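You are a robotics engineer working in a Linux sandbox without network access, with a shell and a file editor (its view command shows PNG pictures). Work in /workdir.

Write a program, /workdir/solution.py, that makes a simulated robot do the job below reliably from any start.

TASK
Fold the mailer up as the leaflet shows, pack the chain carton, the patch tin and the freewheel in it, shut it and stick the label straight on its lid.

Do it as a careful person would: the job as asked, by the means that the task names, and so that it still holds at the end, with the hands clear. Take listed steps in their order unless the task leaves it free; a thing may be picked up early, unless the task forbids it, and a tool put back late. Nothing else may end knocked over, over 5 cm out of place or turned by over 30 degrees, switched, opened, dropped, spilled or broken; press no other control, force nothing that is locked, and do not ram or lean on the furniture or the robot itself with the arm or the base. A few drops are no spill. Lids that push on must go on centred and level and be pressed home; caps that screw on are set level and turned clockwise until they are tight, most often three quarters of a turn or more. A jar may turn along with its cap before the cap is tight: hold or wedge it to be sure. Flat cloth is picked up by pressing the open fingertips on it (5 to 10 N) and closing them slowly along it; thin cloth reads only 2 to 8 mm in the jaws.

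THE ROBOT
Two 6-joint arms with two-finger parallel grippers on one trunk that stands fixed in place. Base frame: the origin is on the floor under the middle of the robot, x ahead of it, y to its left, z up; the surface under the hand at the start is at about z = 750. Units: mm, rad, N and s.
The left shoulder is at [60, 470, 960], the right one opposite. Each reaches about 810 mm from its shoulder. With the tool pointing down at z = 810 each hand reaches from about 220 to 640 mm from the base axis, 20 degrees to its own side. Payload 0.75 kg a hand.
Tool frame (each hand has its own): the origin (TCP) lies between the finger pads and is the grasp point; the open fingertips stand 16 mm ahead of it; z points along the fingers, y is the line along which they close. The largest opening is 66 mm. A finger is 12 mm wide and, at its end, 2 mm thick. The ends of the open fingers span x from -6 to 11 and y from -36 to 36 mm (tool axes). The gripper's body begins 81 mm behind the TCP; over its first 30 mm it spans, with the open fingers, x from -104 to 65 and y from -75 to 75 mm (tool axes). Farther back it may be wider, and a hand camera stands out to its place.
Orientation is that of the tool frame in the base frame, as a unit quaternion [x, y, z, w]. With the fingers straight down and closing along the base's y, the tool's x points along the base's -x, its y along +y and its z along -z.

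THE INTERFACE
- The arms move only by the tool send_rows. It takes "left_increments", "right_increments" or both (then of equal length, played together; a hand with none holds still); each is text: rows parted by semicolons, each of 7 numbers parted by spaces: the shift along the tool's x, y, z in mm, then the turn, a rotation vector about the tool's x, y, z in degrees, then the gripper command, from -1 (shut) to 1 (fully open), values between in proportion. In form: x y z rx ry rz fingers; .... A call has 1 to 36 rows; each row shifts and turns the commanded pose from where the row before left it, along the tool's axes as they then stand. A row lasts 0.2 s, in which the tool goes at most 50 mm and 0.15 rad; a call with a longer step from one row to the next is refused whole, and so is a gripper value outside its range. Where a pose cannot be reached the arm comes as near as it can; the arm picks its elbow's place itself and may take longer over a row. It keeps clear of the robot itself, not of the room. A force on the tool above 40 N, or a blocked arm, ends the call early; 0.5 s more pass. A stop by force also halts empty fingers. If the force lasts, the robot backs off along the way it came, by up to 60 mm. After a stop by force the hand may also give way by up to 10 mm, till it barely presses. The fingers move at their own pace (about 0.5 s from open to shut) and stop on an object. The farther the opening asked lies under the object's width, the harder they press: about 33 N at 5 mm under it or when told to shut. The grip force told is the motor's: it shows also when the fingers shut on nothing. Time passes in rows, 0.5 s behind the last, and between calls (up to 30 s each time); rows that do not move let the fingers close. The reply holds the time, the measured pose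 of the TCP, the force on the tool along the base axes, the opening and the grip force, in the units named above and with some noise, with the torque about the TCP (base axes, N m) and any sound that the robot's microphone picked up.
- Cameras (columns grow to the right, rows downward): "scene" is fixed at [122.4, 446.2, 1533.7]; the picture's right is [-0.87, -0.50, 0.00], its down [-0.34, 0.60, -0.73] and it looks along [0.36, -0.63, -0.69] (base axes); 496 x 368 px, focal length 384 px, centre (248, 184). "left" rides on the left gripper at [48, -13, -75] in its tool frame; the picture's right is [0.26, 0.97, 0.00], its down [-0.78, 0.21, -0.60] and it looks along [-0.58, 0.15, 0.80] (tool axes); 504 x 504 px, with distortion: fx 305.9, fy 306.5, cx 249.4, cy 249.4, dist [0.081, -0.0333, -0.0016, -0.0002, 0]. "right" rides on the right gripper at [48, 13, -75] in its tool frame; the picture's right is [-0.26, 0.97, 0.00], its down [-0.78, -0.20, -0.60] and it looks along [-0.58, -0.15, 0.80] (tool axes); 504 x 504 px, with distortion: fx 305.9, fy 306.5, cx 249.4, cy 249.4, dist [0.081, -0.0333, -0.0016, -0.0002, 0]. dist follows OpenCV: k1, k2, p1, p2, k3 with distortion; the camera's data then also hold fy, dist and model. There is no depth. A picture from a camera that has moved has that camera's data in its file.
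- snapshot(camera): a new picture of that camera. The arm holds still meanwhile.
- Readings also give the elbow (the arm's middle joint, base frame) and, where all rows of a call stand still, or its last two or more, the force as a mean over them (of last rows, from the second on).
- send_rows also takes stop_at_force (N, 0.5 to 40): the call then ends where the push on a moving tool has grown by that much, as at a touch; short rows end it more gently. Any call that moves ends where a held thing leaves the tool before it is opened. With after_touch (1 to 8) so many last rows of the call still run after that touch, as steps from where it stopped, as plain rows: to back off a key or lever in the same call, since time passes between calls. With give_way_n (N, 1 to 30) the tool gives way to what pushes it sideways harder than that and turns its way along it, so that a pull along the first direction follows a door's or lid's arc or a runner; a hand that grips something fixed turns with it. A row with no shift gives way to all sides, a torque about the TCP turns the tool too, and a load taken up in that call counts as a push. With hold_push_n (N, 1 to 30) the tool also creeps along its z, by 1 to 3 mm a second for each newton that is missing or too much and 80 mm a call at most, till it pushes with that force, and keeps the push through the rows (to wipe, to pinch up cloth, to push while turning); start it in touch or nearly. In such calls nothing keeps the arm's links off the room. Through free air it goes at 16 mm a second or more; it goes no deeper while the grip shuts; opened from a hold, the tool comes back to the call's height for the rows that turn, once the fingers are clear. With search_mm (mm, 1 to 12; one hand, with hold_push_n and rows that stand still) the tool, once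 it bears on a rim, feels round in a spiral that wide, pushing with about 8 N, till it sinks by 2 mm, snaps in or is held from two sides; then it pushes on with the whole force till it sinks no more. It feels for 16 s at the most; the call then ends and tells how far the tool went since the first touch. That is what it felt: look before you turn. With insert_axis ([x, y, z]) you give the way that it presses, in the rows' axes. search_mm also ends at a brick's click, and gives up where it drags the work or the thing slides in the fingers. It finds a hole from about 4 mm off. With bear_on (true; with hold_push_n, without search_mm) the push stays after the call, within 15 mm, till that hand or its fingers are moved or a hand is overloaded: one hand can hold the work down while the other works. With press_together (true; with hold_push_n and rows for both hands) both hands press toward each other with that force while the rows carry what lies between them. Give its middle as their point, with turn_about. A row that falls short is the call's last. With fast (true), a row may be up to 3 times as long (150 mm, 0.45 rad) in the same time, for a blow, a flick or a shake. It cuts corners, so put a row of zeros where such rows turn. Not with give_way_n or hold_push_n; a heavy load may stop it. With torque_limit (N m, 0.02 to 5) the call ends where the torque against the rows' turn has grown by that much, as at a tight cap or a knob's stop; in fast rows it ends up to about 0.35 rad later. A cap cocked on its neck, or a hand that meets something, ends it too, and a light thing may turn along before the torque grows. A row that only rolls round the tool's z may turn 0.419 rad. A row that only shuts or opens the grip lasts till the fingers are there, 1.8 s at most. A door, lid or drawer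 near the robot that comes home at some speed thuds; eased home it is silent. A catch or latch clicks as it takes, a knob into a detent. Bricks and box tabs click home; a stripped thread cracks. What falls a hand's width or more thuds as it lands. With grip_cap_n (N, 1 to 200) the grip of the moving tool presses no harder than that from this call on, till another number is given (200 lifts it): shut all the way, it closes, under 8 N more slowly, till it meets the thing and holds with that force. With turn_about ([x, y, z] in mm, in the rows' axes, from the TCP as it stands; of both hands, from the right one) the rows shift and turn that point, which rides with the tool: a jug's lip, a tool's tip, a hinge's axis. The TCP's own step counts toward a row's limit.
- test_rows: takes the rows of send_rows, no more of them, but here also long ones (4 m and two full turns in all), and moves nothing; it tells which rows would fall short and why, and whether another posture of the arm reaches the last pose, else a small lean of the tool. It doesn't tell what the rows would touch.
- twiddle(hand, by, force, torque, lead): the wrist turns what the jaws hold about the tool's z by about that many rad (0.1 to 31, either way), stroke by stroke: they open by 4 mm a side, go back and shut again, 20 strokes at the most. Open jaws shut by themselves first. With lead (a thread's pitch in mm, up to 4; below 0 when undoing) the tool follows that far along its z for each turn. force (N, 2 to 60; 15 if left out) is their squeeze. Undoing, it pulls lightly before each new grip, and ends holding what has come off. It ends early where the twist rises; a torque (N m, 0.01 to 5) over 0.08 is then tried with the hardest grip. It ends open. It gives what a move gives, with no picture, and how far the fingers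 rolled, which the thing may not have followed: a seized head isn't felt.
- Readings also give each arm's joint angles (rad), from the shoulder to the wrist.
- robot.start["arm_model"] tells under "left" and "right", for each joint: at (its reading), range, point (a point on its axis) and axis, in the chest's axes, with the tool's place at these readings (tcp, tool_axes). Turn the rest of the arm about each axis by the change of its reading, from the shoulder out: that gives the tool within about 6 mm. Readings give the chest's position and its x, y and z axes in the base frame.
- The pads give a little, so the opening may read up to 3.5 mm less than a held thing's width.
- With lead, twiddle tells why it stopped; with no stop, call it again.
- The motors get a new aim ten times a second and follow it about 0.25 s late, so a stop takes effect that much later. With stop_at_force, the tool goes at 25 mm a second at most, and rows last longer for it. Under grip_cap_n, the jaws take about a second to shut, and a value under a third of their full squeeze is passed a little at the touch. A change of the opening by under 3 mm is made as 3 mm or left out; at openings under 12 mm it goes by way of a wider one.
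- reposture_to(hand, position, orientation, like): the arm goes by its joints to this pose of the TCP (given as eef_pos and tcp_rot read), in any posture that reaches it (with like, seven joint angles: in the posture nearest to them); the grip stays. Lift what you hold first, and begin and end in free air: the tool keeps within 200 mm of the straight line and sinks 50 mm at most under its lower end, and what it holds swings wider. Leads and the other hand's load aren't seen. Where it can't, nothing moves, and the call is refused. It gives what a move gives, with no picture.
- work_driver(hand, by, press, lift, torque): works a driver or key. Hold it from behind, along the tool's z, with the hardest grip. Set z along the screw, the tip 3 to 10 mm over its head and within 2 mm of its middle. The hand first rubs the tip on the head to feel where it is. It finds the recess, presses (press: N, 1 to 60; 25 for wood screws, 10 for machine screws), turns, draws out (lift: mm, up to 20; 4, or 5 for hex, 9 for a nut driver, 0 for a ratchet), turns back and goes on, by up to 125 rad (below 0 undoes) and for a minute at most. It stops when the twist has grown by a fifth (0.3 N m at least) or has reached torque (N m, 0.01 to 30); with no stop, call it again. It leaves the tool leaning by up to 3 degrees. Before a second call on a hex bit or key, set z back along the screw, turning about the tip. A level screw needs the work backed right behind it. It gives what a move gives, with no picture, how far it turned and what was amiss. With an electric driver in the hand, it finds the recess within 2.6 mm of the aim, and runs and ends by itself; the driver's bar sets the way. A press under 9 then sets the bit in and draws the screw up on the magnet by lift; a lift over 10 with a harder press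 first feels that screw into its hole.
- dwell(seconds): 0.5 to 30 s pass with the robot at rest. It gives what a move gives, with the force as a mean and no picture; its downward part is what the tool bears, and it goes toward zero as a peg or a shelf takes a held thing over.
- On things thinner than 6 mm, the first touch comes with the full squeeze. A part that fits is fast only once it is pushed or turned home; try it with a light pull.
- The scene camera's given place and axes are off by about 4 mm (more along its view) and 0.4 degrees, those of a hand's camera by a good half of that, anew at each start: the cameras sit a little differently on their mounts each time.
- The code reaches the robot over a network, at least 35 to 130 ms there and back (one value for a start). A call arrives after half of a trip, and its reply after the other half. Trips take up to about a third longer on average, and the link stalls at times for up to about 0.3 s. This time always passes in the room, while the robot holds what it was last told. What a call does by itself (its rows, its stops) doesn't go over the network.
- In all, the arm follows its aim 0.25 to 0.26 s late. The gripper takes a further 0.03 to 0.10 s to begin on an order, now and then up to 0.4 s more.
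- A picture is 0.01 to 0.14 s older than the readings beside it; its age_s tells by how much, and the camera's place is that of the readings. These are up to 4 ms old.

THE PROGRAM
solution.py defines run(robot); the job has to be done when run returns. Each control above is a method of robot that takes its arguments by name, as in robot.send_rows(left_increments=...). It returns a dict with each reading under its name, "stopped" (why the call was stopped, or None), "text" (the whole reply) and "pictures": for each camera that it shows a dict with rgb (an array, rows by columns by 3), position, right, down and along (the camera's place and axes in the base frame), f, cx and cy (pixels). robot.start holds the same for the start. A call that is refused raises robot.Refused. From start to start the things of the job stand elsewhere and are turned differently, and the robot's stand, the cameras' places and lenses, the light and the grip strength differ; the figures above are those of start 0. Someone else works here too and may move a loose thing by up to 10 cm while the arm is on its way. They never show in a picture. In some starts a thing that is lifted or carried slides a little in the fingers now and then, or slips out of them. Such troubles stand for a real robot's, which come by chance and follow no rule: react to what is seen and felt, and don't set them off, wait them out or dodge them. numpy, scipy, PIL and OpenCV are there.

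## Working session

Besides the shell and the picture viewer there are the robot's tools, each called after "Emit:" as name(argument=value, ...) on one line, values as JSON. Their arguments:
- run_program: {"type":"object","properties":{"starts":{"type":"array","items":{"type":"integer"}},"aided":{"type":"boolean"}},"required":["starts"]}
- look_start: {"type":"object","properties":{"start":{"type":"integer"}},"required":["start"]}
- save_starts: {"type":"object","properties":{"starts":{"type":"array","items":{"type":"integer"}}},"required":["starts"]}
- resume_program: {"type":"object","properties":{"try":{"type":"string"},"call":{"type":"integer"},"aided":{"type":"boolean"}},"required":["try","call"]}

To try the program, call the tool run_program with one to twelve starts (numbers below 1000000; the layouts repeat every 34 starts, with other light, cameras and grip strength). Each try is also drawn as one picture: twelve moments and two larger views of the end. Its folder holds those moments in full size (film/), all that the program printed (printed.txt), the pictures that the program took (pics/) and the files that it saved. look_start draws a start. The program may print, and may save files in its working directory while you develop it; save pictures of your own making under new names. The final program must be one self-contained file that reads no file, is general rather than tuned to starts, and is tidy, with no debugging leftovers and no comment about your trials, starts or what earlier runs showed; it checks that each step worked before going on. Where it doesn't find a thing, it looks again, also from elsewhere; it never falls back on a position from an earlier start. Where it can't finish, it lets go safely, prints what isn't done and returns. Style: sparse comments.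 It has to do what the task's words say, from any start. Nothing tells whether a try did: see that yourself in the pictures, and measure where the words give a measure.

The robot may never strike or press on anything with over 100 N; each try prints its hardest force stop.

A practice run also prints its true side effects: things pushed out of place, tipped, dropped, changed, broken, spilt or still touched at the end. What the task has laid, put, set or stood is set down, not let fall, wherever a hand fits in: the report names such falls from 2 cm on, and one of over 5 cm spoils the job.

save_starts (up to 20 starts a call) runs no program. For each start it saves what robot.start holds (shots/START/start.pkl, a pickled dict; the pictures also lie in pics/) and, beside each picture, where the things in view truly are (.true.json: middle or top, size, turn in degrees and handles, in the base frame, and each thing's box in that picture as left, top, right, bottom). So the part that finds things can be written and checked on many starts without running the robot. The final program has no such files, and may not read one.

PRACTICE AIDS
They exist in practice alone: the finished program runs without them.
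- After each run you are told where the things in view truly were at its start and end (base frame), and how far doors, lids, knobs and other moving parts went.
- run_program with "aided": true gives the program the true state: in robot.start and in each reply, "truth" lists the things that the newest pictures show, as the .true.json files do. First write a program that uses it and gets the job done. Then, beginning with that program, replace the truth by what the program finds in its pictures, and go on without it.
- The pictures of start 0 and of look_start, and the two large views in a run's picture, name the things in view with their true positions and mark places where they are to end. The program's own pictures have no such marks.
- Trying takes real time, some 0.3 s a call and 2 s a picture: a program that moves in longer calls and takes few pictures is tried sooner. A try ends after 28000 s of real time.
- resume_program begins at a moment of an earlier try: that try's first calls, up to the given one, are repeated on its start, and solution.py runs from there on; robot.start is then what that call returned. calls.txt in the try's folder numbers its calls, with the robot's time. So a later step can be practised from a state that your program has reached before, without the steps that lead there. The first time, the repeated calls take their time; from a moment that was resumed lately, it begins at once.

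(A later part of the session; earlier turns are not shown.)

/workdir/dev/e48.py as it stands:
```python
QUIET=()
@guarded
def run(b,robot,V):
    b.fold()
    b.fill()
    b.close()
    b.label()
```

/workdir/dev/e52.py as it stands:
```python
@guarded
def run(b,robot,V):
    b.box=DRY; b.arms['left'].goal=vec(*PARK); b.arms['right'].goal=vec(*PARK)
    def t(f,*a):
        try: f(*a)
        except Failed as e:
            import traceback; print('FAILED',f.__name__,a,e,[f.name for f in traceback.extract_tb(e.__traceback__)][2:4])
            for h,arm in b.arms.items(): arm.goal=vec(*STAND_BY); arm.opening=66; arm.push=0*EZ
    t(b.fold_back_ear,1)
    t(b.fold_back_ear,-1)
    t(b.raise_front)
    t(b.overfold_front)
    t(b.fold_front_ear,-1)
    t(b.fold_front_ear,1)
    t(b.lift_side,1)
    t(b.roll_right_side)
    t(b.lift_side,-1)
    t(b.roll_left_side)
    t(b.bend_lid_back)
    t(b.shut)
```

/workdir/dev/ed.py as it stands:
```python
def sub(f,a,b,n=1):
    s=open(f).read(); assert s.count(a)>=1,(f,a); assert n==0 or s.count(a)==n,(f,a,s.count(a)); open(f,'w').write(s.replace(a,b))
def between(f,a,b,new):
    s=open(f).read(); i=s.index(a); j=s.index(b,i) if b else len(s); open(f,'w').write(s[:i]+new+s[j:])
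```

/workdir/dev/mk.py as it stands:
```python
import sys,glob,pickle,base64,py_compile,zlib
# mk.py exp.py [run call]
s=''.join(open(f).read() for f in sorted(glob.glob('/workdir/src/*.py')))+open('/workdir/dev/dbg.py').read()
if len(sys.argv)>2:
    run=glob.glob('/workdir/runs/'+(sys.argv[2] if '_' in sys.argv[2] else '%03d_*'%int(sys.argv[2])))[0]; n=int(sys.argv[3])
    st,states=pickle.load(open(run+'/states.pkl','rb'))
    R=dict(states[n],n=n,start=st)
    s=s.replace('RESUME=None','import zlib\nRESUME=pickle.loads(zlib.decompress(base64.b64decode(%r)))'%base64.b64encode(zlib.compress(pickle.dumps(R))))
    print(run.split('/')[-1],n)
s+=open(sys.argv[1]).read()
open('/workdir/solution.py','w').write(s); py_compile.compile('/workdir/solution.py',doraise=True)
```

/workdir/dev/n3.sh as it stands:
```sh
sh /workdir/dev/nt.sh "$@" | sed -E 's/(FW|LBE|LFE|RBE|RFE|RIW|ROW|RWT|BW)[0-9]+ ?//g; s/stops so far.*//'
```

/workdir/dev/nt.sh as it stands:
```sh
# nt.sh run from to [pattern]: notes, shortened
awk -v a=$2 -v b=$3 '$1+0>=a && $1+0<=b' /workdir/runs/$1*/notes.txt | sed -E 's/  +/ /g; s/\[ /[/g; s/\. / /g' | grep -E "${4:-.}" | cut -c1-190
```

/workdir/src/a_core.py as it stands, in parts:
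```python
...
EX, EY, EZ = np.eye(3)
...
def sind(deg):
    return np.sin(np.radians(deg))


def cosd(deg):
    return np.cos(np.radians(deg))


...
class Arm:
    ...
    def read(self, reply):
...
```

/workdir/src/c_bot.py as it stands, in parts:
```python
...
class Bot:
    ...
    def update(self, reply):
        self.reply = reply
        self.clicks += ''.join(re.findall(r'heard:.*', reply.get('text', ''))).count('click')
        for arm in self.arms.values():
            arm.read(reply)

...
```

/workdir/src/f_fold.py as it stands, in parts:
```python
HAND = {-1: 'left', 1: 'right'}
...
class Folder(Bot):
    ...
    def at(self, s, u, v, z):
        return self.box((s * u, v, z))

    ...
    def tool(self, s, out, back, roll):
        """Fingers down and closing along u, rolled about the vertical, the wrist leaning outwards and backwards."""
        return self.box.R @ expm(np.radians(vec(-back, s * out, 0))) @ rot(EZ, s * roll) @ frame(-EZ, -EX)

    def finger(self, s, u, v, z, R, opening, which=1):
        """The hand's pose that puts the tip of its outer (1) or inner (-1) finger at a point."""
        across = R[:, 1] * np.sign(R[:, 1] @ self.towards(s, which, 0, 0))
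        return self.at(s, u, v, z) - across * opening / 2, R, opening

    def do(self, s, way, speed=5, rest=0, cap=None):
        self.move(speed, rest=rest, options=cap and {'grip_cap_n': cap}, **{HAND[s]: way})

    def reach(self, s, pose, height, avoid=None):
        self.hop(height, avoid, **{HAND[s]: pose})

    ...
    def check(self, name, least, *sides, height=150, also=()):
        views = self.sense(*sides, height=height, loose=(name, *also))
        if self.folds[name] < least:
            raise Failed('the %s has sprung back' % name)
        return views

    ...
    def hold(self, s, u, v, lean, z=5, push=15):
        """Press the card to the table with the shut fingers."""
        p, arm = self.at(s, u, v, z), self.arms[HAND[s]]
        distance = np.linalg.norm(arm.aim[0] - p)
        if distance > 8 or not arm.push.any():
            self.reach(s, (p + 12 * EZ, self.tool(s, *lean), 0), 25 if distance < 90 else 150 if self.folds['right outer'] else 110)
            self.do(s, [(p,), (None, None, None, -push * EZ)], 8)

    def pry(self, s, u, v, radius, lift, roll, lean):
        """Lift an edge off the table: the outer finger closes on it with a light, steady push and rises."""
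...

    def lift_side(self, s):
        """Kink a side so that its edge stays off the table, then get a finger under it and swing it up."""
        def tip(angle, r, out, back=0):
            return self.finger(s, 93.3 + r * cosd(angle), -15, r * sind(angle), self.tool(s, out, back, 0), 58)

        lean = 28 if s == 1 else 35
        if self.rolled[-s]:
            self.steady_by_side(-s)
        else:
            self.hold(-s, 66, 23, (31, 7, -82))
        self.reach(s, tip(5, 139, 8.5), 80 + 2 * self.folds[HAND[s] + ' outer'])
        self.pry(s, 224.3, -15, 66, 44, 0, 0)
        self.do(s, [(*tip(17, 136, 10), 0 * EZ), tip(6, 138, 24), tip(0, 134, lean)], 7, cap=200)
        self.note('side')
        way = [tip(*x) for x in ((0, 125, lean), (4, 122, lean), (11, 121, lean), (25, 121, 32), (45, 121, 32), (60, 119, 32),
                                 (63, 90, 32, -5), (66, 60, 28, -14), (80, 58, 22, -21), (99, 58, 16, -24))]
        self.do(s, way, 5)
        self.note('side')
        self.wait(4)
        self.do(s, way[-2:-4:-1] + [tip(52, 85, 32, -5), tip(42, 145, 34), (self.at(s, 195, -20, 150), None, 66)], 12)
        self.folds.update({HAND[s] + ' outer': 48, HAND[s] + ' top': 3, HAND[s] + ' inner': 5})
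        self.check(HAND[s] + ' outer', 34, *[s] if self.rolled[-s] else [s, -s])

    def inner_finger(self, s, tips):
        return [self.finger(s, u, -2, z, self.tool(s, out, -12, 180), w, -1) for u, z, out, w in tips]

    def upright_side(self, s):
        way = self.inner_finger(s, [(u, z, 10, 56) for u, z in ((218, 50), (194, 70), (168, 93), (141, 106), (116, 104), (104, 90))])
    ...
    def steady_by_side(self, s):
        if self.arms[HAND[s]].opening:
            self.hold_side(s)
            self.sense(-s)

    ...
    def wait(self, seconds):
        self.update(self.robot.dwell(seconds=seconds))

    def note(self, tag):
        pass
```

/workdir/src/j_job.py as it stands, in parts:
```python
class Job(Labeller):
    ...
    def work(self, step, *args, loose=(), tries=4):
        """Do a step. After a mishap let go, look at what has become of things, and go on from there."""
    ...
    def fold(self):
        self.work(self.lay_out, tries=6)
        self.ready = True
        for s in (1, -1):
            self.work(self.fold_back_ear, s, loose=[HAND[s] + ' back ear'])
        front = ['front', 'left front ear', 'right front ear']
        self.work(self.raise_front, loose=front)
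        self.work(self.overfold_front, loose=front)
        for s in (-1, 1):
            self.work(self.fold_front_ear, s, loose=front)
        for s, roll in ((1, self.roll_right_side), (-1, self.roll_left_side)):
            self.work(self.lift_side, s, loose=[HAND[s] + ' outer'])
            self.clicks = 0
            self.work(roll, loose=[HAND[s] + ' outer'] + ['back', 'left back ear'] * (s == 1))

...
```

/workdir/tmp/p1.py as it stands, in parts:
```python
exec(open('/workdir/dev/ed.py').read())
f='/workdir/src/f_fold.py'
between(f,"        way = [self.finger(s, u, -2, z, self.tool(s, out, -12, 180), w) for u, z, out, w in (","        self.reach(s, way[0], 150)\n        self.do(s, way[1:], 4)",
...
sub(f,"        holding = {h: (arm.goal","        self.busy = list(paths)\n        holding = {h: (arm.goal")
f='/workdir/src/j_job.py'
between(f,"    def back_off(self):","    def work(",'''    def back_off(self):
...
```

```bash
cd /workdir && cat > tmp/p.py <<'EOF'
exec(open('dev/ed.py').read())
between('src/f_fold.py','    def lift_side(self, s):','    def inner_finger','''    def lift_side(self, s):
        """Kink a side so that its edge stays off the table, then get a finger under it and swing it up."""
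        def tip(angle, r, out, back=0):
            return self.finger(s, 93.3 + r * cosd(angle), -15, r * sind(angle), self.tool(s, out, back, 0), 58)

        outer, top, inner = (HAND[s] + ' ' + name for name in ('outer', 'top', 'inner'))
        if self.rolled[-s]:
            self.steady_by_side(-s)
        else:
            self.hold(-s, 66, 23, (31, 7, -82))
        self.reach(s, tip(5, 139, 8.5), 80 + 2 * self.folds[outer])
        if self.folds[outer] + self.folds[inner] < 9:
            self.pry(s, 224.3, -15, 66, 44, 0, 0)
            self.do(s, [(*tip(17, 136, 10), 0 * EZ)], 7, cap=200)
        self.do(s, [tip(6, 138, 24), tip(1.2, 134, 30)], 7)
        self.note('side')
        self.do(s, [tip(*x) for x in ((1.2, 125, 30), (4, 122, 30), (11, 121, 30), (25, 121, 32), (45, 121, 32), (60, 119, 32))], 5)
        self.note('swung')
        way = [tip(*x) for x in ((47, 92, 32, -5), (38, 70, 32, -5), (40, 57, 32, -8), (60, 58, 30, -12), (80, 58, 22, -21), (99, 58, 16, -24))]
        self.do(s, way, 5)
        self.note('side')
        self.wait(4)
        self.do(s, way[-2:-4:-1] + [tip(48, 85, 32, -5), tip(42, 145, 34), (self.at(s, 195, -20, 150), None, 66)], 12)
        self.folds.update({outer: 48, top: 3, inner: 5})
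        self.check(outer, 34, *[s] if self.rolled[-s] else [s, -s])

''')
sub('src/j_job.py',"self.work(self.lift_side, s, loose=[HAND[s] + ' outer'])","self.work(self.lift_side, s, loose=[HAND[s] + ' outer', HAND[s] + ' inner'])")
EOF
python tmp/p.py; cat > dev/e57.py <<'EOF'
PEEK=('swung','side')
@guarded
def run(b,robot,V):
    b.work(b.lift_side,-1,loose=['left outer','left inner'])
    b.clicks=0
    b.work(b.roll_left_side,loose=['left outer'])
EOF
python dev/mk.py dev/e52.py; python dev/dry.py 19 345 -20 -90 | tail -5; sh dev/n3.sh 103_start28 235 300; python dev/mk.py dev/e57.py 103_start22 259
```

```text
DRY t(b.roll_right_side) | self.do(s, [(p,), (None, None, Non -> r:rail|right inner 4
DRY t(b.roll_right_side) | self.do(-1, [(*self.about_back(gri -> r:rail|right inner 4 l:rail|r:rail 11
DRY t(b.roll_right_side) | self.do(-1, [(p - 50 * R[:, 2],),  -> l:d405|slab 4
DRY t(b.shut) | self.do(s, [(*self.side_grip(s, 'l -> l:rail|left wing -1
DRY t(b.shut) | self.do(1, [self.on_lid(**x) for x -> l:rail|r:rail 12
235 == t688 v1 s0.21 err [0.5 1 0.5] RI-6 | [345 -30 752 y-88 t1] 
237 upright r [132.5 -0.6 84.4] e[0.9 0.9 -0.8] F[6 -6 3] w56 [346 -29 753 y-88 t1] 
239 curl r [104.8 -0.4 72 ] e[-2 1 3.7] F[8 -5 12] w55 [344 -27 751 y-88 t0] RLW-5 
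241 curl r [104.1 -1.2 55.1] e[0.4 0.2 -1.9] F[0 0 7] w56 [344 -27 751 y-88 t0] 
243 curl r [88.7 -0 38.1] e[-1.2 1.7 0.9] F[3 -3 3] w53 [344 -28 752 y-89 t0] 
245 squeezed r [87.7 -1.6 20.7] e[0.7 2.4 1.7] F[-10 6 -3] w16 [343 -30 752 y-88 t0] 
246 low r [89.3 -1.2 19.2] e[1.3 2.8 5.2] F[2 -1 13] w8 [344 -28 752 y-88 t0] 
247 low r [90.6 -2.7 9.1] e[2.6 1.3 -0.9] F[2 -2 4] w8 [343 -29 752 y-89 t0] 
248 push r [90.9 -2.5 9 ] e[2.9 1.5 -1 ] F[-6 5 32] w8 [343 -29 752 y-88 t0] heard: click, click
251 push r [90.6 -1.8 67.4] e[2.6 2.3 -0.6] F[-1 3 28] w0 [343 -30 752 y-88 t0] 
259 == t758 v1 s0.17 err [-1 -1.5 -0.3] RT-8 RI+7 | [343 -32 751 y-88 t0] 
262 closed l [-203.2 -14.3 4.3] e[-7.6 0.7 1 ] F[-19 -6 16] w52 [343 -32 751 y-88 t0] 
263 pried l [-177.4 -13.2 50.7] e[1.4 1.8 2.4] F[-5 0 -4] w42 [344 -33 751 y-88 t0] LIW41 LWT14 
264 side l [-205 -14.4 17.9] e[-1.4 0.6 1.3] F[-7 -3 13] w58 [344 -33 751 y-88 t0] LIW18 
272 == t788 v2 s0.20 err [-0.5 -2 0.3] LI-17 RT-6 RI+7 | [344 -32 751 y-88 t0] LIW18 
277 == t800 v1 s0.16 err [-1.5 6.5 -0.3] RT-6 RI+6 | [345 -35 752 y-88 t0] 
280 closed l [-202.9 -15.5 4 ] e[-7.3 -0.5 0.7] F[-19 -8 19] w49 [345 -36 752 y-88 t0] LIW11 LWT-2 
281 pried l [-173.7 -15.8 50.9] e[5.1 -0.8 2.6] F[0 0 0] w6 [346 -37 751 y-89 t0] LIW46 LOW7 LWT13 
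282 side l [-205.2 -14.4 18.1] e[-1.7 0.6 1.5] F[-9 -5 18] w58 [346 -37 752 y-89 t0] LIW19 
290 == t830 v2 s0.20 err [0 -2 1.] LI-18 RT-5 RI+5 | [346 -37 751 y-89 t0] LIW19 
297 survey {'patch': (601, 298, 0), 'freew': (412, 310, 0), 'chain': (517, 263, 90)}
103_start22 259
```

Emit:
resume_program(try="103_start22", call=259, aided=true)

```text
start 22: the program ran to its end; ended at 859 s after 33 calls; force stops 0; side effects: spares box right side is still touched; spares box right inner is still touched; picture: runs/104_start22/film.png
truly, at the start (base frame, mm): mailer middle [318.0, -109.0, 751.0], turned -92.0 degrees; chain carton middle [571.0, 212.0, 759.0], turned -81.0 degrees; mailer inside top [322.0, -109.0, 753.0], turned -92.0 degrees; patch tin middle [469.0, 78.0, 758.0], turned 85.0 degrees; freewheel middle [420.0, 176.0, 758.0], turned 64.0 degrees; label middle [428.0, -481.0, 825.0], turned -72.0 degrees; mailer left wall top middle [323.0, 50.0, 751.0], turned to 0.0 degrees (shut 90.0, open 0.0); mailer left inner wall middle [324.0, 85.0, 751.0], turned to 0.0 degrees (shut 90.0, open 0.0); mailer left outer wall middle [322.0, 16.0, 751.0], turned to -0.0 degrees (shut 90.0, open 0.0); mailer right back ear middle [401.0, -227.0, 751.0], turned to 0.0 degrees (shut 90.0, open 0.0); mailer right outer wall middle [314.0, -234.0, 751.0], turned to -0.0 degrees (shut 90.0, open 0.0); mailer left back ear middle [408.0, 3.0, 751.0], turned to 0.0 degrees (shut 90.0, open 0.0); mailer back wall middle [406.0, -112.0, 751.0], turned to -0.0 degrees (shut 90.0, open 0.0); mailer right wall top middle [313.0, -269.0, 751.0], turned to 0.0 degrees (shut 90.0, open 0.0); mailer left front ear middle [235.0, 8.0, 751.0], turned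 to -0.0 degrees (shut 90.0, open 0.0); mailer right lid wing middle [489.0, -220.0, 751.0], turned to 0.0 degrees (shut 90.0, open 0.0)
truly, at the end (base frame, mm): mailer middle [345.0, -30.0, 751.0], turned -88.0 degrees; chain carton middle [571.0, 212.0, 759.0], turned -81.0 degrees; mailer inside top [349.0, -30.0, 753.0], turned -88.0 degrees; patch tin middle [378.0, 298.0, 758.0], turned 0.0 degrees; freewheel middle [479.0, 278.0, 758.0], turned 59.0 degrees; label middle [428.0, -481.0, 825.0], turned -72.0 degrees; mailer right front ear middle [316.0, -121.0, 782.0], turned to 89.6 degrees (shut 90.0, open 0.0); mailer right wall top middle [348.0, -120.0, 815.0], turned to 88.4 degrees (shut 90.0, open 0.0); mailer right inner wall middle [348.0, -117.0, 784.0], turned to 92.0 degrees (shut 90.0, open 0.0); mailer right outer wall middle [348.0, -124.0, 783.0], turned to 90.0 degrees (shut 90.0, open 0.0); mailer right back ear middle [380.0, -119.0, 782.0], turned to 89.6 degrees (shut 90.0, open 0.0); mailer front wall middle [288.0, -32.0, 783.0], turned to 89.3 degrees (shut 90.0, open 0.0); mailer right lid wing middle [408.0, -134.0, 870.0], turned to -1.1 degrees (shut 90.0, open 0.0); mailer back wall middle [402.0, -28.0, 783.0], turned to 89.3 degrees (shut 90.0, open 0.0); mailer lid middle [404.0, -28.0, 869.0], turned to -0.9 degrees (shut 90.0, open 0.0); mailer left wall top middle [342.0, 60.0, 815.0], turned to 85.2 degrees (shut 90.0, open 0.0)
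truly, parts that move: mailer left wall top turns from 90 (shut) to 0 (open) degrees: 0 at the start, -0.1 to 98.5 on the way, 85.2 at the end; mailer left inner wall turns from 90 (shut) to 0 (open) degrees: 0 at the start, 0 to 110.1 on the way, 94.1 at the end; mailer left outer wall turns from 90 (shut) to 0 (open) degrees: -0 at the start, -0 to 90.4 on the way, 89.6 at the end; mailer right back ear turns from 90 (shut) to 0 (open) degrees: 0 at the start, -0.1 to 172 on the way, 89.6 at the end; mailer right outer wall turns from 90 (shut) to 0 (open) degrees: -0 at the start, -0.1 to 91 on the way, 90 at the end; mailer left back ear turns from 90 (shut) to 0 (open) degrees: 0 at the start, 0 to 172 on the way, 89.5 at the end; mailer back wall turns from 90 (shut) to 0 (open) degrees: -0 at the start, -0.1 to 92.4 on the way, 89.3 at the end; mailer right wall top turns from 90 (shut) to 0 (open) degrees: 0 at the start, -0.5 to 98.2 on the way, 88.4 at the end
END 292 857.5 [345 -30 751 y-88 t0] BW89 FW89 LIW94 RBE90 RFE90 RIW92 ROW90 RWT88
```

```bash
cd /workdir && sh dev/n3.sh 104 259 300; python dev/mk.py dev/e48.py
```

```text
262 closed l [-196.2 -14.4 3.7] e[-0.6 0.6 0.4] F[-13 -7 8] w48 [344 -30 751 y-88 t0] 
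263 pried l [-177.1 -12.9 50.1] e[1.7 2.1 1.8] F[-3 1 -3] w40 [345 -31 751 y-88 t0] LIW27 LWT25 
266 side l [-201.9 -16 17.5] e[0.2 -1 0.2] F[1 2 2] w58 [345 -31 751 y-88 t0] LIW10 LWT8 
268 swung l [-129.5 -13.2 117.8] e[-1.3 1.8 -0.7] F[-7 -6 1] w58 [345 -31 752 y-88 t0] LIW22 LOW37 LWT21 
270 side l [-60.5 -13.1 63.6] e[-4.2 3.6 -1.4] F[-14 -5 4] w59 [346 -31 751 y-88 t0] LIW10 LOW90 LWT9 
275 == t800 v1 s0.14 err [-7 3.5 1.5] | [346 -32 751 y-88 t0] LIW10 
277 upright l [-133 0.5 85.8] e[-1.4 2 0.6] F[-7 -5 2] w56 [346 -31 751 y-88 t0] LIW13 LOW78 LWT12 
278 curl l [-103 -1.9 56.3] e[0.7 -0.5 -0.7] F[1 -1 7] w56 [346 -31 751 y-89 t0] LIW20 LOW88 LWT98 
280 curl l [-87.5 2.6 41.4] e[2.3 4.3 4.2] F[-4 -2 3] w54 [346 -31 751 y-89 t0] LIW37 LOW89 LWT98 
282 squeezed l [-84.3 -0.8 23.1] e[2.7 3.2 4.1] F[6 3 -3] w17 [344 -30 752 y-88 t0] LIW91 LOW89 LWT78 
283 low l [-84.8 -0.8 22.6] e[3.2 3.2 8.6] F[-4 -4 17] w16 [344 -29 751 y-88 t0] LIW98 LOW90 LWT73 
284 low l [-87.6 0.4 16.1] e[0.4 4.4 6.1] F[0 -2 14] w8 [345 -30 751 y-88 t0] LIW110 LOW90 LWT70 
285 push l [-87.8 0.7 15 ] e[0.2 4.7 5 ] F[5 4 32] w8 [345 -30 751 y-88 t0] LIW99 LOW90 LWT81 heard: click, click
288 push l [-89.5 -1.3 68.2] e[-1.5 2.7 0.2] F[5 3 27] w0 [345 -30 751 y-88 t0] LIW95 LOW90 LWT84 
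292 == t857 v1 s0.19 err [-1 3 -0.3] | [345 -30 751 y-88 t0] LIW94 
```

Emit:
run_program(starts=[100,101,102,103,104,105,106,107,108,109,110,111], aided=true)

```text
start 100: the program ran to its end; ended at 1325 s after 495 calls; force stops 0; side effects: none; picture: runs/105_start100/film.png
truly, at the start (base frame, mm): mailer middle [345.0, -165.0, 751.0], turned -78.0 degrees; chain carton middle [554.0, 107.0, 759.0], turned -68.0 degrees; mailer inside top [349.0, -164.0, 753.0], turned -78.0 degrees; patch tin middle [456.0, 100.0, 758.0], turned -14.0 degrees; freewheel middle [283.0, 135.0, 758.0], turned 164.0 degrees; label middle [387.0, -493.0, 825.0], turned -100.0 degrees; mailer left inner wall middle [303.0, 25.0, 751.0], turned to 0.0 degrees (shut 90.0, open 0.0); mailer left wall top middle [310.0, -9.0, 751.0], turned to 0.0 degrees (shut 90.0, open 0.0); mailer left outer wall middle [318.0, -43.0, 751.0], turned to -0.0 degrees (shut 90.0, open 0.0); mailer left back ear middle [404.0, -34.0, 751.0], turned to 0.0 degrees (shut 90.0, open 0.0); mailer left lid wing middle [493.0, -24.0, 751.0], turned to 0.0 degrees (shut 90.0, open 0.0); mailer left front ear middle [235.0, -71.0, 751.0], turned to -0.0 degrees (shut 90.0, open 0.0); mailer back wall middle [431.0, -146.0, 751.0], turned to -0.0 degrees (shut 90.0, open 0.0); label feeder middle [427.0, -500.0, 787.0], turned -100.0 degrees; mailer right inner wall middle [387.0, -354.0, 751.0], turned to 0.0 degrees (shut 90.0, open 0.0); mailer lid middle [515.0, -127.0, 751.0], turned to -0.0 degrees (shut 90.0, open 0.0)
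truly, at the end (base frame, mm): mailer middle [362.0, -39.0, 751.0], turned -90.0 degrees; label middle [365.0, -61.0, 814.0], turned -90.0 degrees; mailer right wall top middle [362.0, -130.0, 814.0], turned to 90.5 degrees (shut 90.0, open 0.0); mailer right outer wall middle [362.0, -133.0, 783.0], turned to 89.6 degrees (shut 90.0, open 0.0); mailer right lid wing middle [363.0, -122.0, 789.0], turned to 89.0 degrees (shut 90.0, open 0.0); mailer right inner wall middle [362.0, -126.0, 783.0], turned to 88.8 degrees (shut 90.0, open 0.0); mailer left wall top middle [361.0, 51.0, 815.0], turned to 87.8 degrees (shut 90.0, open 0.0); mailer lid middle [362.0, -39.0, 812.0], turned to 91.5 degrees (shut 90.0, open 0.0); mailer left outer wall middle [361.0, 54.0, 783.0], turned to 89.6 degrees (shut 90.0, open 0.0); mailer left inner wall middle [361.0, 47.0, 784.0], turned to 91.6 degrees (shut 90.0, open 0.0); mailer left lid wing middle [363.0, 39.0, 789.0], turned to 99.2 degrees (shut 90.0, open 0.0); mailer tuck flap middle [308.0, -40.0, 782.0], turned to 88.1 degrees (shut 90.0, open 0.0); mailer front wall middle [305.0, -40.0, 783.0], turned to 89.4 degrees (shut 90.0, open 0.0); mailer back wall middle [418.0, -39.0, 783.0], turned to 90.9 degrees (shut 90.0, open 0.0); label feeder middle [428.0, -500.0, 787.0], turned -101.0 degrees; mailer leaflet middle [758.0, -219.0, 883.0], turned -98.0 degrees
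truly, parts that move: mailer left inner wall turns from 90 (shut) to 0 (open) degrees: 0 at the start, -0.2 to 110.7 on the way, 91.6 at the end; mailer left wall top turns from 90 (shut) to 0 (open) degrees: 0 at the start, -0.2 to 87.9 on the way, 87.8 at the end; mailer left outer wall turns from 90 (shut) to 0 (open) degrees: -0 at the start, -0.1 to 90.4 on the way, 89.6 at the end; mailer left back ear turns from 90 (shut) to 0 (open) degrees: 0 at the start, 0 to 172 on the way, 89.5 at the end; mailer left lid wing turns from 90 (shut) to 0 (open) degrees: 0 at the start, -0.2 to 166 on the way, 99.2 at the end; mailer left front ear turns from 90 (shut) to 0 (open) degrees: -0 at the start, -55.7 to 151.7 on the way, 89.5 at the end; mailer back wall turns from 90 (shut) to 0 (open) degrees: -0 at the start, -0.1 to 91.2 on the way, 90.9 at the end; mailer right inner wall turns from 90 (shut) to 0 (open) degrees: 0 at the start, 0 to 109.9 on the way, 88.8 at the end
END 495 1325.3 [362 -39 751 y-90 t0] BW91 FW89 LIW92 LLW99 LOW90 LWT88 L92 RIW89 RLW89 ROW90 RWT90 TF88

start 101: the program ran to its end; ended at 1225 s after 461 calls; force stops 0; side effects: none; picture: runs/105_start101/film.png
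truly, at the start (base frame, mm): mailer middle [329.0, -145.0, 751.0], turned -118.0 degrees; chain carton middle [473.0, 114.0, 759.0], turned -71.0 degrees; mailer inside top [332.0, -146.0, 753.0], turned -118.0 degrees; patch tin middle [609.0, 245.0, 758.0], turned 51.0 degrees; freewheel middle [275.0, 234.0, 758.0], turned -99.0 degrees; mailer front wall middle [251.0, -104.0, 751.0], turned to 0.0 degrees (shut 90.0, open 0.0); mailer back wall middle [407.0, -186.0, 751.0], turned to -0.0 degrees (shut 90.0, open 0.0); mailer right outer wall middle [271.0, -255.0, 751.0], turned to -0.0 degrees (shut 90.0, open 0.0); mailer right front ear middle [199.0, -206.0, 751.0], turned to -0.0 degrees (shut 90.0, open 0.0); mailer right back ear middle [352.0, -287.0, 751.0], turned to 0.0 degrees (shut 90.0, open 0.0); mailer left outer wall middle [387.0, -34.0, 751.0], turned to -0.0 degrees (shut 90.0, open 0.0); mailer right wall top middle [254.0, -286.0, 751.0], turned to 0.0 degrees (shut 90.0, open 0.0); mailer left front ear middle [306.0, -2.0, 751.0], turned to -0.0 degrees (shut 90.0, open 0.0); mailer left back ear middle [459.0, -83.0, 751.0], turned to 0.0 degrees (shut 90.0, open 0.0); mailer left inner wall middle [420.0, 27.0, 751.0], turned to 0.0 degrees (shut 90.0, open 0.0); mailer left wall top middle [404.0, -3.0, 751.0], turned to 0.0 degrees (shut 90.0, open 0.0)
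truly, at the end (base frame, mm): mailer middle [367.0, -27.0, 751.0], turned -91.0 degrees; label middle [370.0, -48.0, 814.0], turned -92.0 degrees; mailer right wall top middle [365.0, -117.0, 815.0], turned to 89.2 degrees (shut 90.0, open 0.0); mailer right outer wall middle [365.0, -120.0, 783.0], turned to 89.6 degrees (shut 90.0, open 0.0); mailer right lid wing middle [366.0, -109.0, 789.0], turned to 89.0 degrees (shut 90.0, open 0.0); mailer right inner wall middle [365.0, -113.0, 784.0], turned to 90.1 degrees (shut 90.0, open 0.0); mailer left wall top middle [369.0, 63.0, 815.0], turned to 88.1 degrees (shut 90.0, open 0.0); mailer left outer wall middle [369.0, 67.0, 783.0], turned to 89.6 degrees (shut 90.0, open 0.0); mailer left inner wall middle [369.0, 60.0, 784.0], turned to 91.3 degrees (shut 90.0, open 0.0); mailer left lid wing middle [370.0, 53.0, 789.0], turned to 94.9 degrees (shut 90.0, open 0.0); mailer lid middle [367.0, -27.0, 812.0], turned to 91.5 degrees (shut 90.0, open 0.0); mailer tuck flap middle [313.0, -25.0, 782.0], turned to 88.1 degrees (shut 90.0, open 0.0); mailer front wall middle [310.0, -25.0, 783.0], turned to 89.4 degrees (shut 90.0, open 0.0); mailer back wall middle [423.0, -28.0, 783.0], turned to 90.9 degrees (shut 90.0, open 0.0); label feeder middle [575.0, -507.0, 787.0], turned -116.0 degrees; mailer leaflet middle [767.0, -174.0, 883.0], turned -87.0 degrees
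truly, parts that move: mailer front wall turns from 90 (shut) to 0 (open) degrees: 0 at the start, 0 to 154.3 on the way, 89.4 at the end; mailer back wall turns from 90 (shut) to 0 (open) degrees: -0 at the start, -0.1 to 91.5 on the way, 90.9 at the end; mailer right outer wall turns from 90 (shut) to 0 (open) degrees: -0 at the start, -0.1 to 91 on the way, 89.6 at the end; mailer right front ear turns from 90 (shut) to 0 (open) degrees: -0 at the start, -56.5 to 152.9 on the way, 89.5 at the end; mailer right back ear turns from 90 (shut) to 0 (open) degrees: 0 at the start, -0.1 to 172 on the way, 89.5 at the end; mailer left outer wall turns from 90 (shut) to 0 (open) degrees: -0 at the start, -0 to 90.4 on the way, 89.6 at the end; mailer right wall top turns from 90 (shut) to 0 (open) degrees: 0 at the start, -0.5 to 95.6 on the way, 89.2 at the end; mailer left front ear turns from 90 (shut) to 0 (open) degrees: -0 at the start, -57.5 to 150.6 on the way, 89.5 at the end
END 461 1225.1 [366 -26 751 y-91 t0] BW91 FW89 LIW91 LLW95 LOW90 LWT88 L92 RIW90 RLW89 ROW90 RWT89

start 102: the program ran to its end; ended at 1284 s after 496 calls; force stops 0; side effects: none; picture: runs/105_start102/film.png
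truly, at the start (base frame, mm): mailer middle [431.0, -256.0, 751.0], turned -90.0 degrees; chain carton middle [341.0, 152.0, 759.0], turned -83.0 degrees; mailer inside top [435.0, -256.0, 753.0], turned -90.0 degrees; patch tin middle [535.0, 88.0, 758.0], turned 38.0 degrees; freewheel middle [519.0, -25.0, 758.0], turned 11.0 degrees; label middle [598.0, -476.0, 825.0], turned -91.0 degrees; mailer front wall middle [344.0, -256.0, 751.0], turned to 0.0 degrees (shut 90.0, open 0.0); mailer left inner wall middle [431.0, -62.0, 751.0], turned to 0.0 degrees (shut 90.0, open 0.0); mailer right front ear middle [345.0, -371.0, 751.0], turned to -0.0 degrees (shut 90.0, open 0.0); mailer left front ear middle [345.0, -141.0, 751.0], turned to -0.0 degrees (shut 90.0, open 0.0); mailer right outer wall middle [432.0, -381.0, 751.0], turned to -0.0 degrees (shut 90.0, open 0.0); mailer left wall top middle [431.0, -96.0, 751.0], turned to 0.0 degrees (shut 90.0, open 0.0); mailer left outer wall middle [431.0, -131.0, 751.0], turned to -0.0 degrees (shut 90.0, open 0.0); mailer back wall middle [520.0, -256.0, 751.0], turned to -0.0 degrees (shut 90.0, open 0.0); mailer right wall top middle [432.0, -416.0, 751.0], turned to 0.0 degrees (shut 90.0, open 0.0); mailer right back ear middle [518.0, -371.0, 751.0], turned to 0.0 degrees (shut 90.0, open 0.0)
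truly, at the end (base frame, mm): mailer middle [389.0, -66.0, 751.0], turned -101.0 degrees; chain carton middle [383.0, -69.0, 779.0], turned 76.0 degrees; mailer inside top [393.0, -67.0, 753.0], turned -101.0 degrees; patch tin middle [396.0, -34.0, 761.0], turned -12.0 degrees; freewheel middle [380.0, -107.0, 761.0], turned 7.0 degrees; label middle [598.0, -476.0, 825.0], turned -91.0 degrees; mailer tuck flap middle [365.0, -61.0, 913.0], turned to 56.0 degrees (shut 90.0, open 0.0); mailer lid middle [418.0, -72.0, 863.0], turned to 27.4 degrees (shut 90.0, open 0.0); mailer left lid wing middle [413.0, 9.0, 852.0], turned to 98.3 degrees (shut 90.0, open 0.0); mailer right lid wing middle [381.0, -151.0, 852.0], turned to 83.5 degrees (shut 90.0, open 0.0); mailer left wall top middle [407.0, 22.0, 814.0], turned to 93.5 degrees (shut 90.0, open 0.0); mailer front wall middle [334.0, -55.0, 783.0], turned to 89.7 degrees (shut 90.0, open 0.0); mailer right wall top middle [371.0, -155.0, 815.0], turned to 89.1 degrees (shut 90.0, open 0.0); mailer left outer wall middle [408.0, 26.0, 783.0], turned to 89.6 degrees (shut 90.0, open 0.0); mailer left front ear middle [376.0, 28.0, 782.0], turned to 89.5 degrees (shut 90.0, open 0.0); mailer left inner wall middle [407.0, 19.0, 783.0], turned to 85.9 degrees (shut 90.0, open 0.0)
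truly, parts that move: mailer front wall turns from 90 (shut) to 0 (open) degrees: 0 at the start, -0.1 to 153.5 on the way, 89.7 at the end; mailer left inner wall turns from 90 (shut) to 0 (open) degrees: 0 at the start, 0 to 110.4 on the way, 85.9 at the end; mailer right front ear turns from 90 (shut) to 0 (open) degrees: -0 at the start, -53.8 to 153.2 on the way, 89.5 at the end; mailer left front ear turns from 90 (shut) to 0 (open) degrees: -0 at the start, -54.9 to 152 on the way, 89.5 at the end; mailer right outer wall turns from 90 (shut) to 0 (open) degrees: -0 at the start, -0 to 91 on the way, 89.5 at the end; mailer left wall top turns from 90 (shut) to 0 (open) degrees: 0 at the start, -0.1 to 99.3 on the way, 93.5 at the end; mailer left outer wall turns from 90 (shut) to 0 (open) degrees: -0 at the start, -0 to 90.4 on the way, 89.6 at the end; mailer back wall turns from 90 (shut) to 0 (open) degrees: -0 at the start, -0.1 to 92.4 on the way, 91.2 at the end
!! 442 shut (): the left hand cannot reach [461. -32. 797.] [ 0.7  1.2  0.5  0.8  1.3 -1.2]
!! 492 shut (): the left hand cannot reach [493.  36. 799.] [ 0.5  1.3  0.4  0.8  1.5 -1.3]
!! 494 shut (): the left hand cannot reach [513.  90. 900.] [ 0.5  1.2  0.1  0.8  1.8 -1.2]
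!! 496 shut (): the left hand cannot reach [536. 114. 884.] [ 0.4  1.2  0.2  0.8  1.8 -1.3]
FAILED 496 the left hand cannot reach [536. 114. 884.] [ 0.4  1.2  0.2  0.8  1.8 -1.3] ['close', 'work', 'back_off']
END 496 1284.1 [389 -66 751 y-101 t0] BW91 FW90 LFE90 LIW86 LLW98 LOW90 LWT94 L27 RLW84 RWT89 TF56

start 103: the program ran to its end; ended at 1295 s after 497 calls; force stops 1, the hardest at 40 N; side effects: none; picture: runs/105_start103/film.png
truly, at the start (base frame, mm): mailer middle [314.0, -102.0, 751.0], turned -92.0 degrees; chain carton middle [556.0, 174.0, 759.0], turned 26.0 degrees; mailer inside top [318.0, -102.0, 753.0], turned -92.0 degrees; patch tin middle [273.0, 184.0, 758.0], turned 103.0 degrees; freewheel middle [395.0, 204.0, 758.0], turned 118.0 degrees; label middle [508.0, -374.0, 825.0], turned -80.0 degrees; mailer left inner wall middle [320.0, 92.0, 751.0], turned to 0.0 degrees (shut 90.0, open 0.0); mailer left wall top middle [319.0, 58.0, 751.0], turned to 0.0 degrees (shut 90.0, open 0.0); mailer left back ear middle [404.0, 10.0, 751.0], turned to 0.0 degrees (shut 90.0, open 0.0); mailer left outer wall middle [318.0, 23.0, 751.0], turned to -0.0 degrees (shut 90.0, open 0.0); mailer right back ear middle [397.0, -220.0, 751.0], turned to 0.0 degrees (shut 90.0, open 0.0); mailer left lid wing middle [492.0, -2.0, 751.0], turned to 0.0 degrees (shut 90.0, open 0.0); mailer right outer wall middle [310.0, -227.0, 751.0], turned to -0.0 degrees (shut 90.0, open 0.0); mailer right wall top middle [309.0, -262.0, 751.0], turned to 0.0 degrees (shut 90.0, open 0.0); mailer left front ear middle [231.0, 15.0, 751.0], turned to -0.0 degrees (shut 90.0, open 0.0); mailer back wall middle [402.0, -105.0, 751.0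], turned to -0.0 degrees (shut 90.0, open 0.0)
truly, at the end (base frame, mm): label middle [366.0, -56.0, 814.0], turned -94.0 degrees; mailer right wall top middle [357.0, -137.0, 815.0], turned to 90.0 degrees (shut 90.0, open 0.0); mailer right outer wall middle [357.0, -140.0, 783.0], turned to 89.6 degrees (shut 90.0, open 0.0); mailer right lid wing middle [359.0, -129.0, 789.0], turned to 89.0 degrees (shut 90.0, open 0.0); mailer right inner wall middle [358.0, -133.0, 784.0], turned to 89.3 degrees (shut 90.0, open 0.0); mailer lid middle [363.0, -47.0, 812.0], turned to 91.5 degrees (shut 90.0, open 0.0); mailer left wall top middle [368.0, 44.0, 815.0], turned to 81.4 degrees (shut 90.0, open 0.0); mailer left outer wall middle [368.0, 47.0, 783.0], turned to 89.6 degrees (shut 90.0, open 0.0); mailer back wall middle [419.0, -50.0, 783.0], turned to 90.9 degrees (shut 90.0, open 0.0); mailer tuck flap middle [309.0, -43.0, 782.0], turned to 88.1 degrees (shut 90.0, open 0.0); mailer front wall middle [306.0, -43.0, 783.0], turned to 89.4 degrees (shut 90.0, open 0.0); label feeder middle [548.0, -367.0, 787.0], turned -80.0 degrees; mailer left inner wall middle [368.0, 40.0, 785.0], turned to 97.9 degrees (shut 90.0, open 0.0); mailer left lid wing middle [369.0, 32.0, 789.0], turned to 97.9 degrees (shut 90.0, open 0.0); mailer leaflet middle [771.0, -91.0, 883.0], turned -87.0 degrees
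truly, parts that move: mailer left inner wall turns from 90 (shut) to 0 (open) degrees: 0 at the start, 0 to 110.7 on the way, 97.9 at the end; mailer left wall top turns from 90 (shut) to 0 (open) degrees: 0 at the start, -0.1 to 98.3 on the way, 81.4 at the end; mailer left back ear turns from 90 (shut) to 0 (open) degrees: 0 at the start, 0 to 172 on the way, 89.6 at the end; mailer left outer wall turns from 90 (shut) to 0 (open) degrees: -0 at the start, -0 to 90.4 on the way, 89.6 at the end; mailer right back ear turns from 90 (shut) to 0 (open) degrees: 0 at the start, -0.1 to 172 on the way, 89.5 at the end; mailer left lid wing turns from 90 (shut) to 0 (open) degrees: 0 at the start, -0.1 to 164.1 on the way, 97.9 at the end; mailer right outer wall turns from 90 (shut) to 0 (open) degrees: -0 at the start, -0.1 to 91 on the way, 89.6 at the end; mailer right wall top turns from 90 (shut) to 0 (open) degrees: 0 at the start, -0.6 to 98.1 on the way, 90 at the end
!! 367 pack ('chain carton',): the chain carton had to be drawn nearer
END 497 1295.0 [362 -44 751 y-93 t0] BW91 FW89 LIW98 LLW98 LOW90 LWT81 L92 RIW89 RLW89 ROW90 RWT90 TF88

start 104: the program ran to its end; ended at 1282 s after 480 calls; force stops 0; side effects: none; picture: runs/105_start104/film.png
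truly, at the start (base frame, mm): mailer middle [324.0, -147.0, 751.0], turned -121.0 degrees; chain carton middle [341.0, 189.0, 759.0], turned 117.0 degrees; mailer inside top [328.0, -149.0, 753.0], turned -121.0 degrees; patch tin middle [461.0, 279.0, 758.0], turned 153.0 degrees; freewheel middle [591.0, 78.0, 758.0], turned -110.0 degrees; label middle [531.0, -399.0, 825.0], turned -118.0 degrees; mailer back wall middle [400.0, -192.0, 751.0], turned to -0.0 degrees (shut 90.0, open 0.0); mailer right back ear middle [340.0, -290.0, 751.0], turned to 0.0 degrees (shut 90.0, open 0.0); mailer lid middle [474.0, -236.0, 751.0], turned to -0.0 degrees (shut 90.0, open 0.0); mailer left back ear middle [457.0, -92.0, 751.0], turned to 0.0 degrees (shut 90.0, open 0.0); mailer right outer wall middle [260.0, -254.0, 751.0], turned to -0.0 degrees (shut 90.0, open 0.0); mailer left outer wall middle [388.0, -39.0, 751.0], turned to -0.0 degrees (shut 90.0, open 0.0); mailer right lid wing middle [421.0, -326.0, 751.0], turned to 0.0 degrees (shut 90.0, open 0.0); mailer front wall middle [249.0, -102.0, 751.0], turned to 0.0 degrees (shut 90.0, open 0.0); mailer left lid wing middle [528.0, -146.0, 751.0], turned to 0.0 degrees (shut 90.0, open 0.0); mailer right wall top middle [242.0, -284.0, 751.0], turned to 0.0 degrees (shut 90.0, open 0.0)
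truly, at the end (base frame, mm): label middle [376.0, -54.0, 814.0], turned -88.0 degrees; mailer right wall top middle [372.0, -128.0, 815.0], turned to 88.5 degrees (shut 90.0, open 0.0); mailer right outer wall middle [372.0, -131.0, 783.0], turned to 89.6 degrees (shut 90.0, open 0.0); mailer right lid wing middle [373.0, -120.0, 789.0], turned to 89.0 degrees (shut 90.0, open 0.0); mailer right inner wall middle [372.0, -124.0, 784.0], turned to 90.8 degrees (shut 90.0, open 0.0); mailer left wall top middle [371.0, 53.0, 814.0], turned to 93.0 degrees (shut 90.0, open 0.0); mailer left outer wall middle [371.0, 56.0, 783.0], turned to 89.6 degrees (shut 90.0, open 0.0); mailer lid middle [372.0, -37.0, 812.0], turned to 91.5 degrees (shut 90.0, open 0.0); mailer left inner wall middle [371.0, 49.0, 783.0], turned to 86.4 degrees (shut 90.0, open 0.0); mailer left lid wing middle [372.0, 41.0, 789.0], turned to 98.0 degrees (shut 90.0, open 0.0); mailer front wall middle [315.0, -38.0, 783.0], turned to 89.4 degrees (shut 90.0, open 0.0); mailer tuck flap middle [318.0, -38.0, 782.0], turned to 88.1 degrees (shut 90.0, open 0.0); mailer back wall middle [427.0, -37.0, 783.0], turned to 90.9 degrees (shut 90.0, open 0.0); label feeder middle [567.0, -419.0, 787.0], turned -119.0 degrees; mailer leaflet middle [778.0, -194.0, 883.0], turned -89.0 degrees
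truly, parts that move: mailer back wall turns from 90 (shut) to 0 (open) degrees: -0 at the start, -0 to 91.2 on the way, 90.9 at the end; mailer right back ear turns from 90 (shut) to 0 (open) degrees: 0 at the start, -0.1 to 172 on the way, 89.5 at the end; mailer lid turns from 90 (shut) to 0 (open) degrees: -0 at the start, -30.3 to 91.5 on the way, 91.5 at the end; mailer left back ear turns from 90 (shut) to 0 (open) degrees: 0 at the start, 0 to 172 on the way, 89.5 at the end; mailer right outer wall turns from 90 (shut) to 0 (open) degrees: -0 at the start, -0.1 to 91 on the way, 89.6 at the end; mailer left outer wall turns from 90 (shut) to 0 (open) degrees: -0 at the start, -0.1 to 90.4 on the way, 89.6 at the end; mailer right lid wing turns from 90 (shut) to 0 (open) degrees: 0 at the start, -4.6 to 103.9 on the way, 89 at the end; mailer front wall turns from 90 (shut) to 0 (open) degrees: 0 at the start, -0.1 to 153.1 on the way, 89.4 at the end
END 480 1282.3 [371 -37 751 y-90 t0] BW91 FW89 LIW86 LLW98 LOW90 LWT93 L92 RIW91 RLW89 ROW90 RWT88 TF88

start 105: the program ran to its end; ended at 1407 s after 530 calls; force stops 0; side effects: none; picture: runs/105_start105/film.png
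truly, at the start (base frame, mm): mailer middle [313.0, -152.0, 751.0], turned -100.0 degrees; chain carton middle [395.0, 330.0, 759.0], turned 9.0 degrees; mailer inside top [317.0, -153.0, 753.0], turned -100.0 degrees; patch tin middle [409.0, 183.0, 758.0], turned 2.0 degrees; freewheel middle [481.0, 107.0, 758.0], turned -78.0 degrees; label middle [481.0, -437.0, 825.0], turned -127.0 degrees; mailer left inner wall middle [348.0, 39.0, 751.0], turned to 0.0 degrees (shut 90.0, open 0.0); mailer left wall top middle [342.0, 5.0, 751.0], turned to 0.0 degrees (shut 90.0, open 0.0); mailer left outer wall middle [336.0, -29.0, 751.0], turned to -0.0 degrees (shut 90.0, open 0.0); mailer back wall middle [400.0, -168.0, 751.0], turned to -0.0 degrees (shut 90.0, open 0.0); mailer front wall middle [227.0, -136.0, 751.0], turned to 0.0 degrees (shut 90.0, open 0.0); mailer left front ear middle [249.0, -24.0, 751.0], turned to -0.0 degrees (shut 90.0, open 0.0); mailer left back ear middle [419.0, -55.0, 751.0], turned to 0.0 degrees (shut 90.0, open 0.0); mailer right outer wall middle [291.0, -275.0, 751.0], turned to -0.0 degrees (shut 90.0, open 0.0); mailer right back ear middle [378.0, -281.0, 751.0], turned to 0.0 degrees (shut 90.0, open 0.0); mailer right front ear middle [207.0, -250.0, 751.0], turned to -0.0 degrees (shut 90.0, open 0.0)
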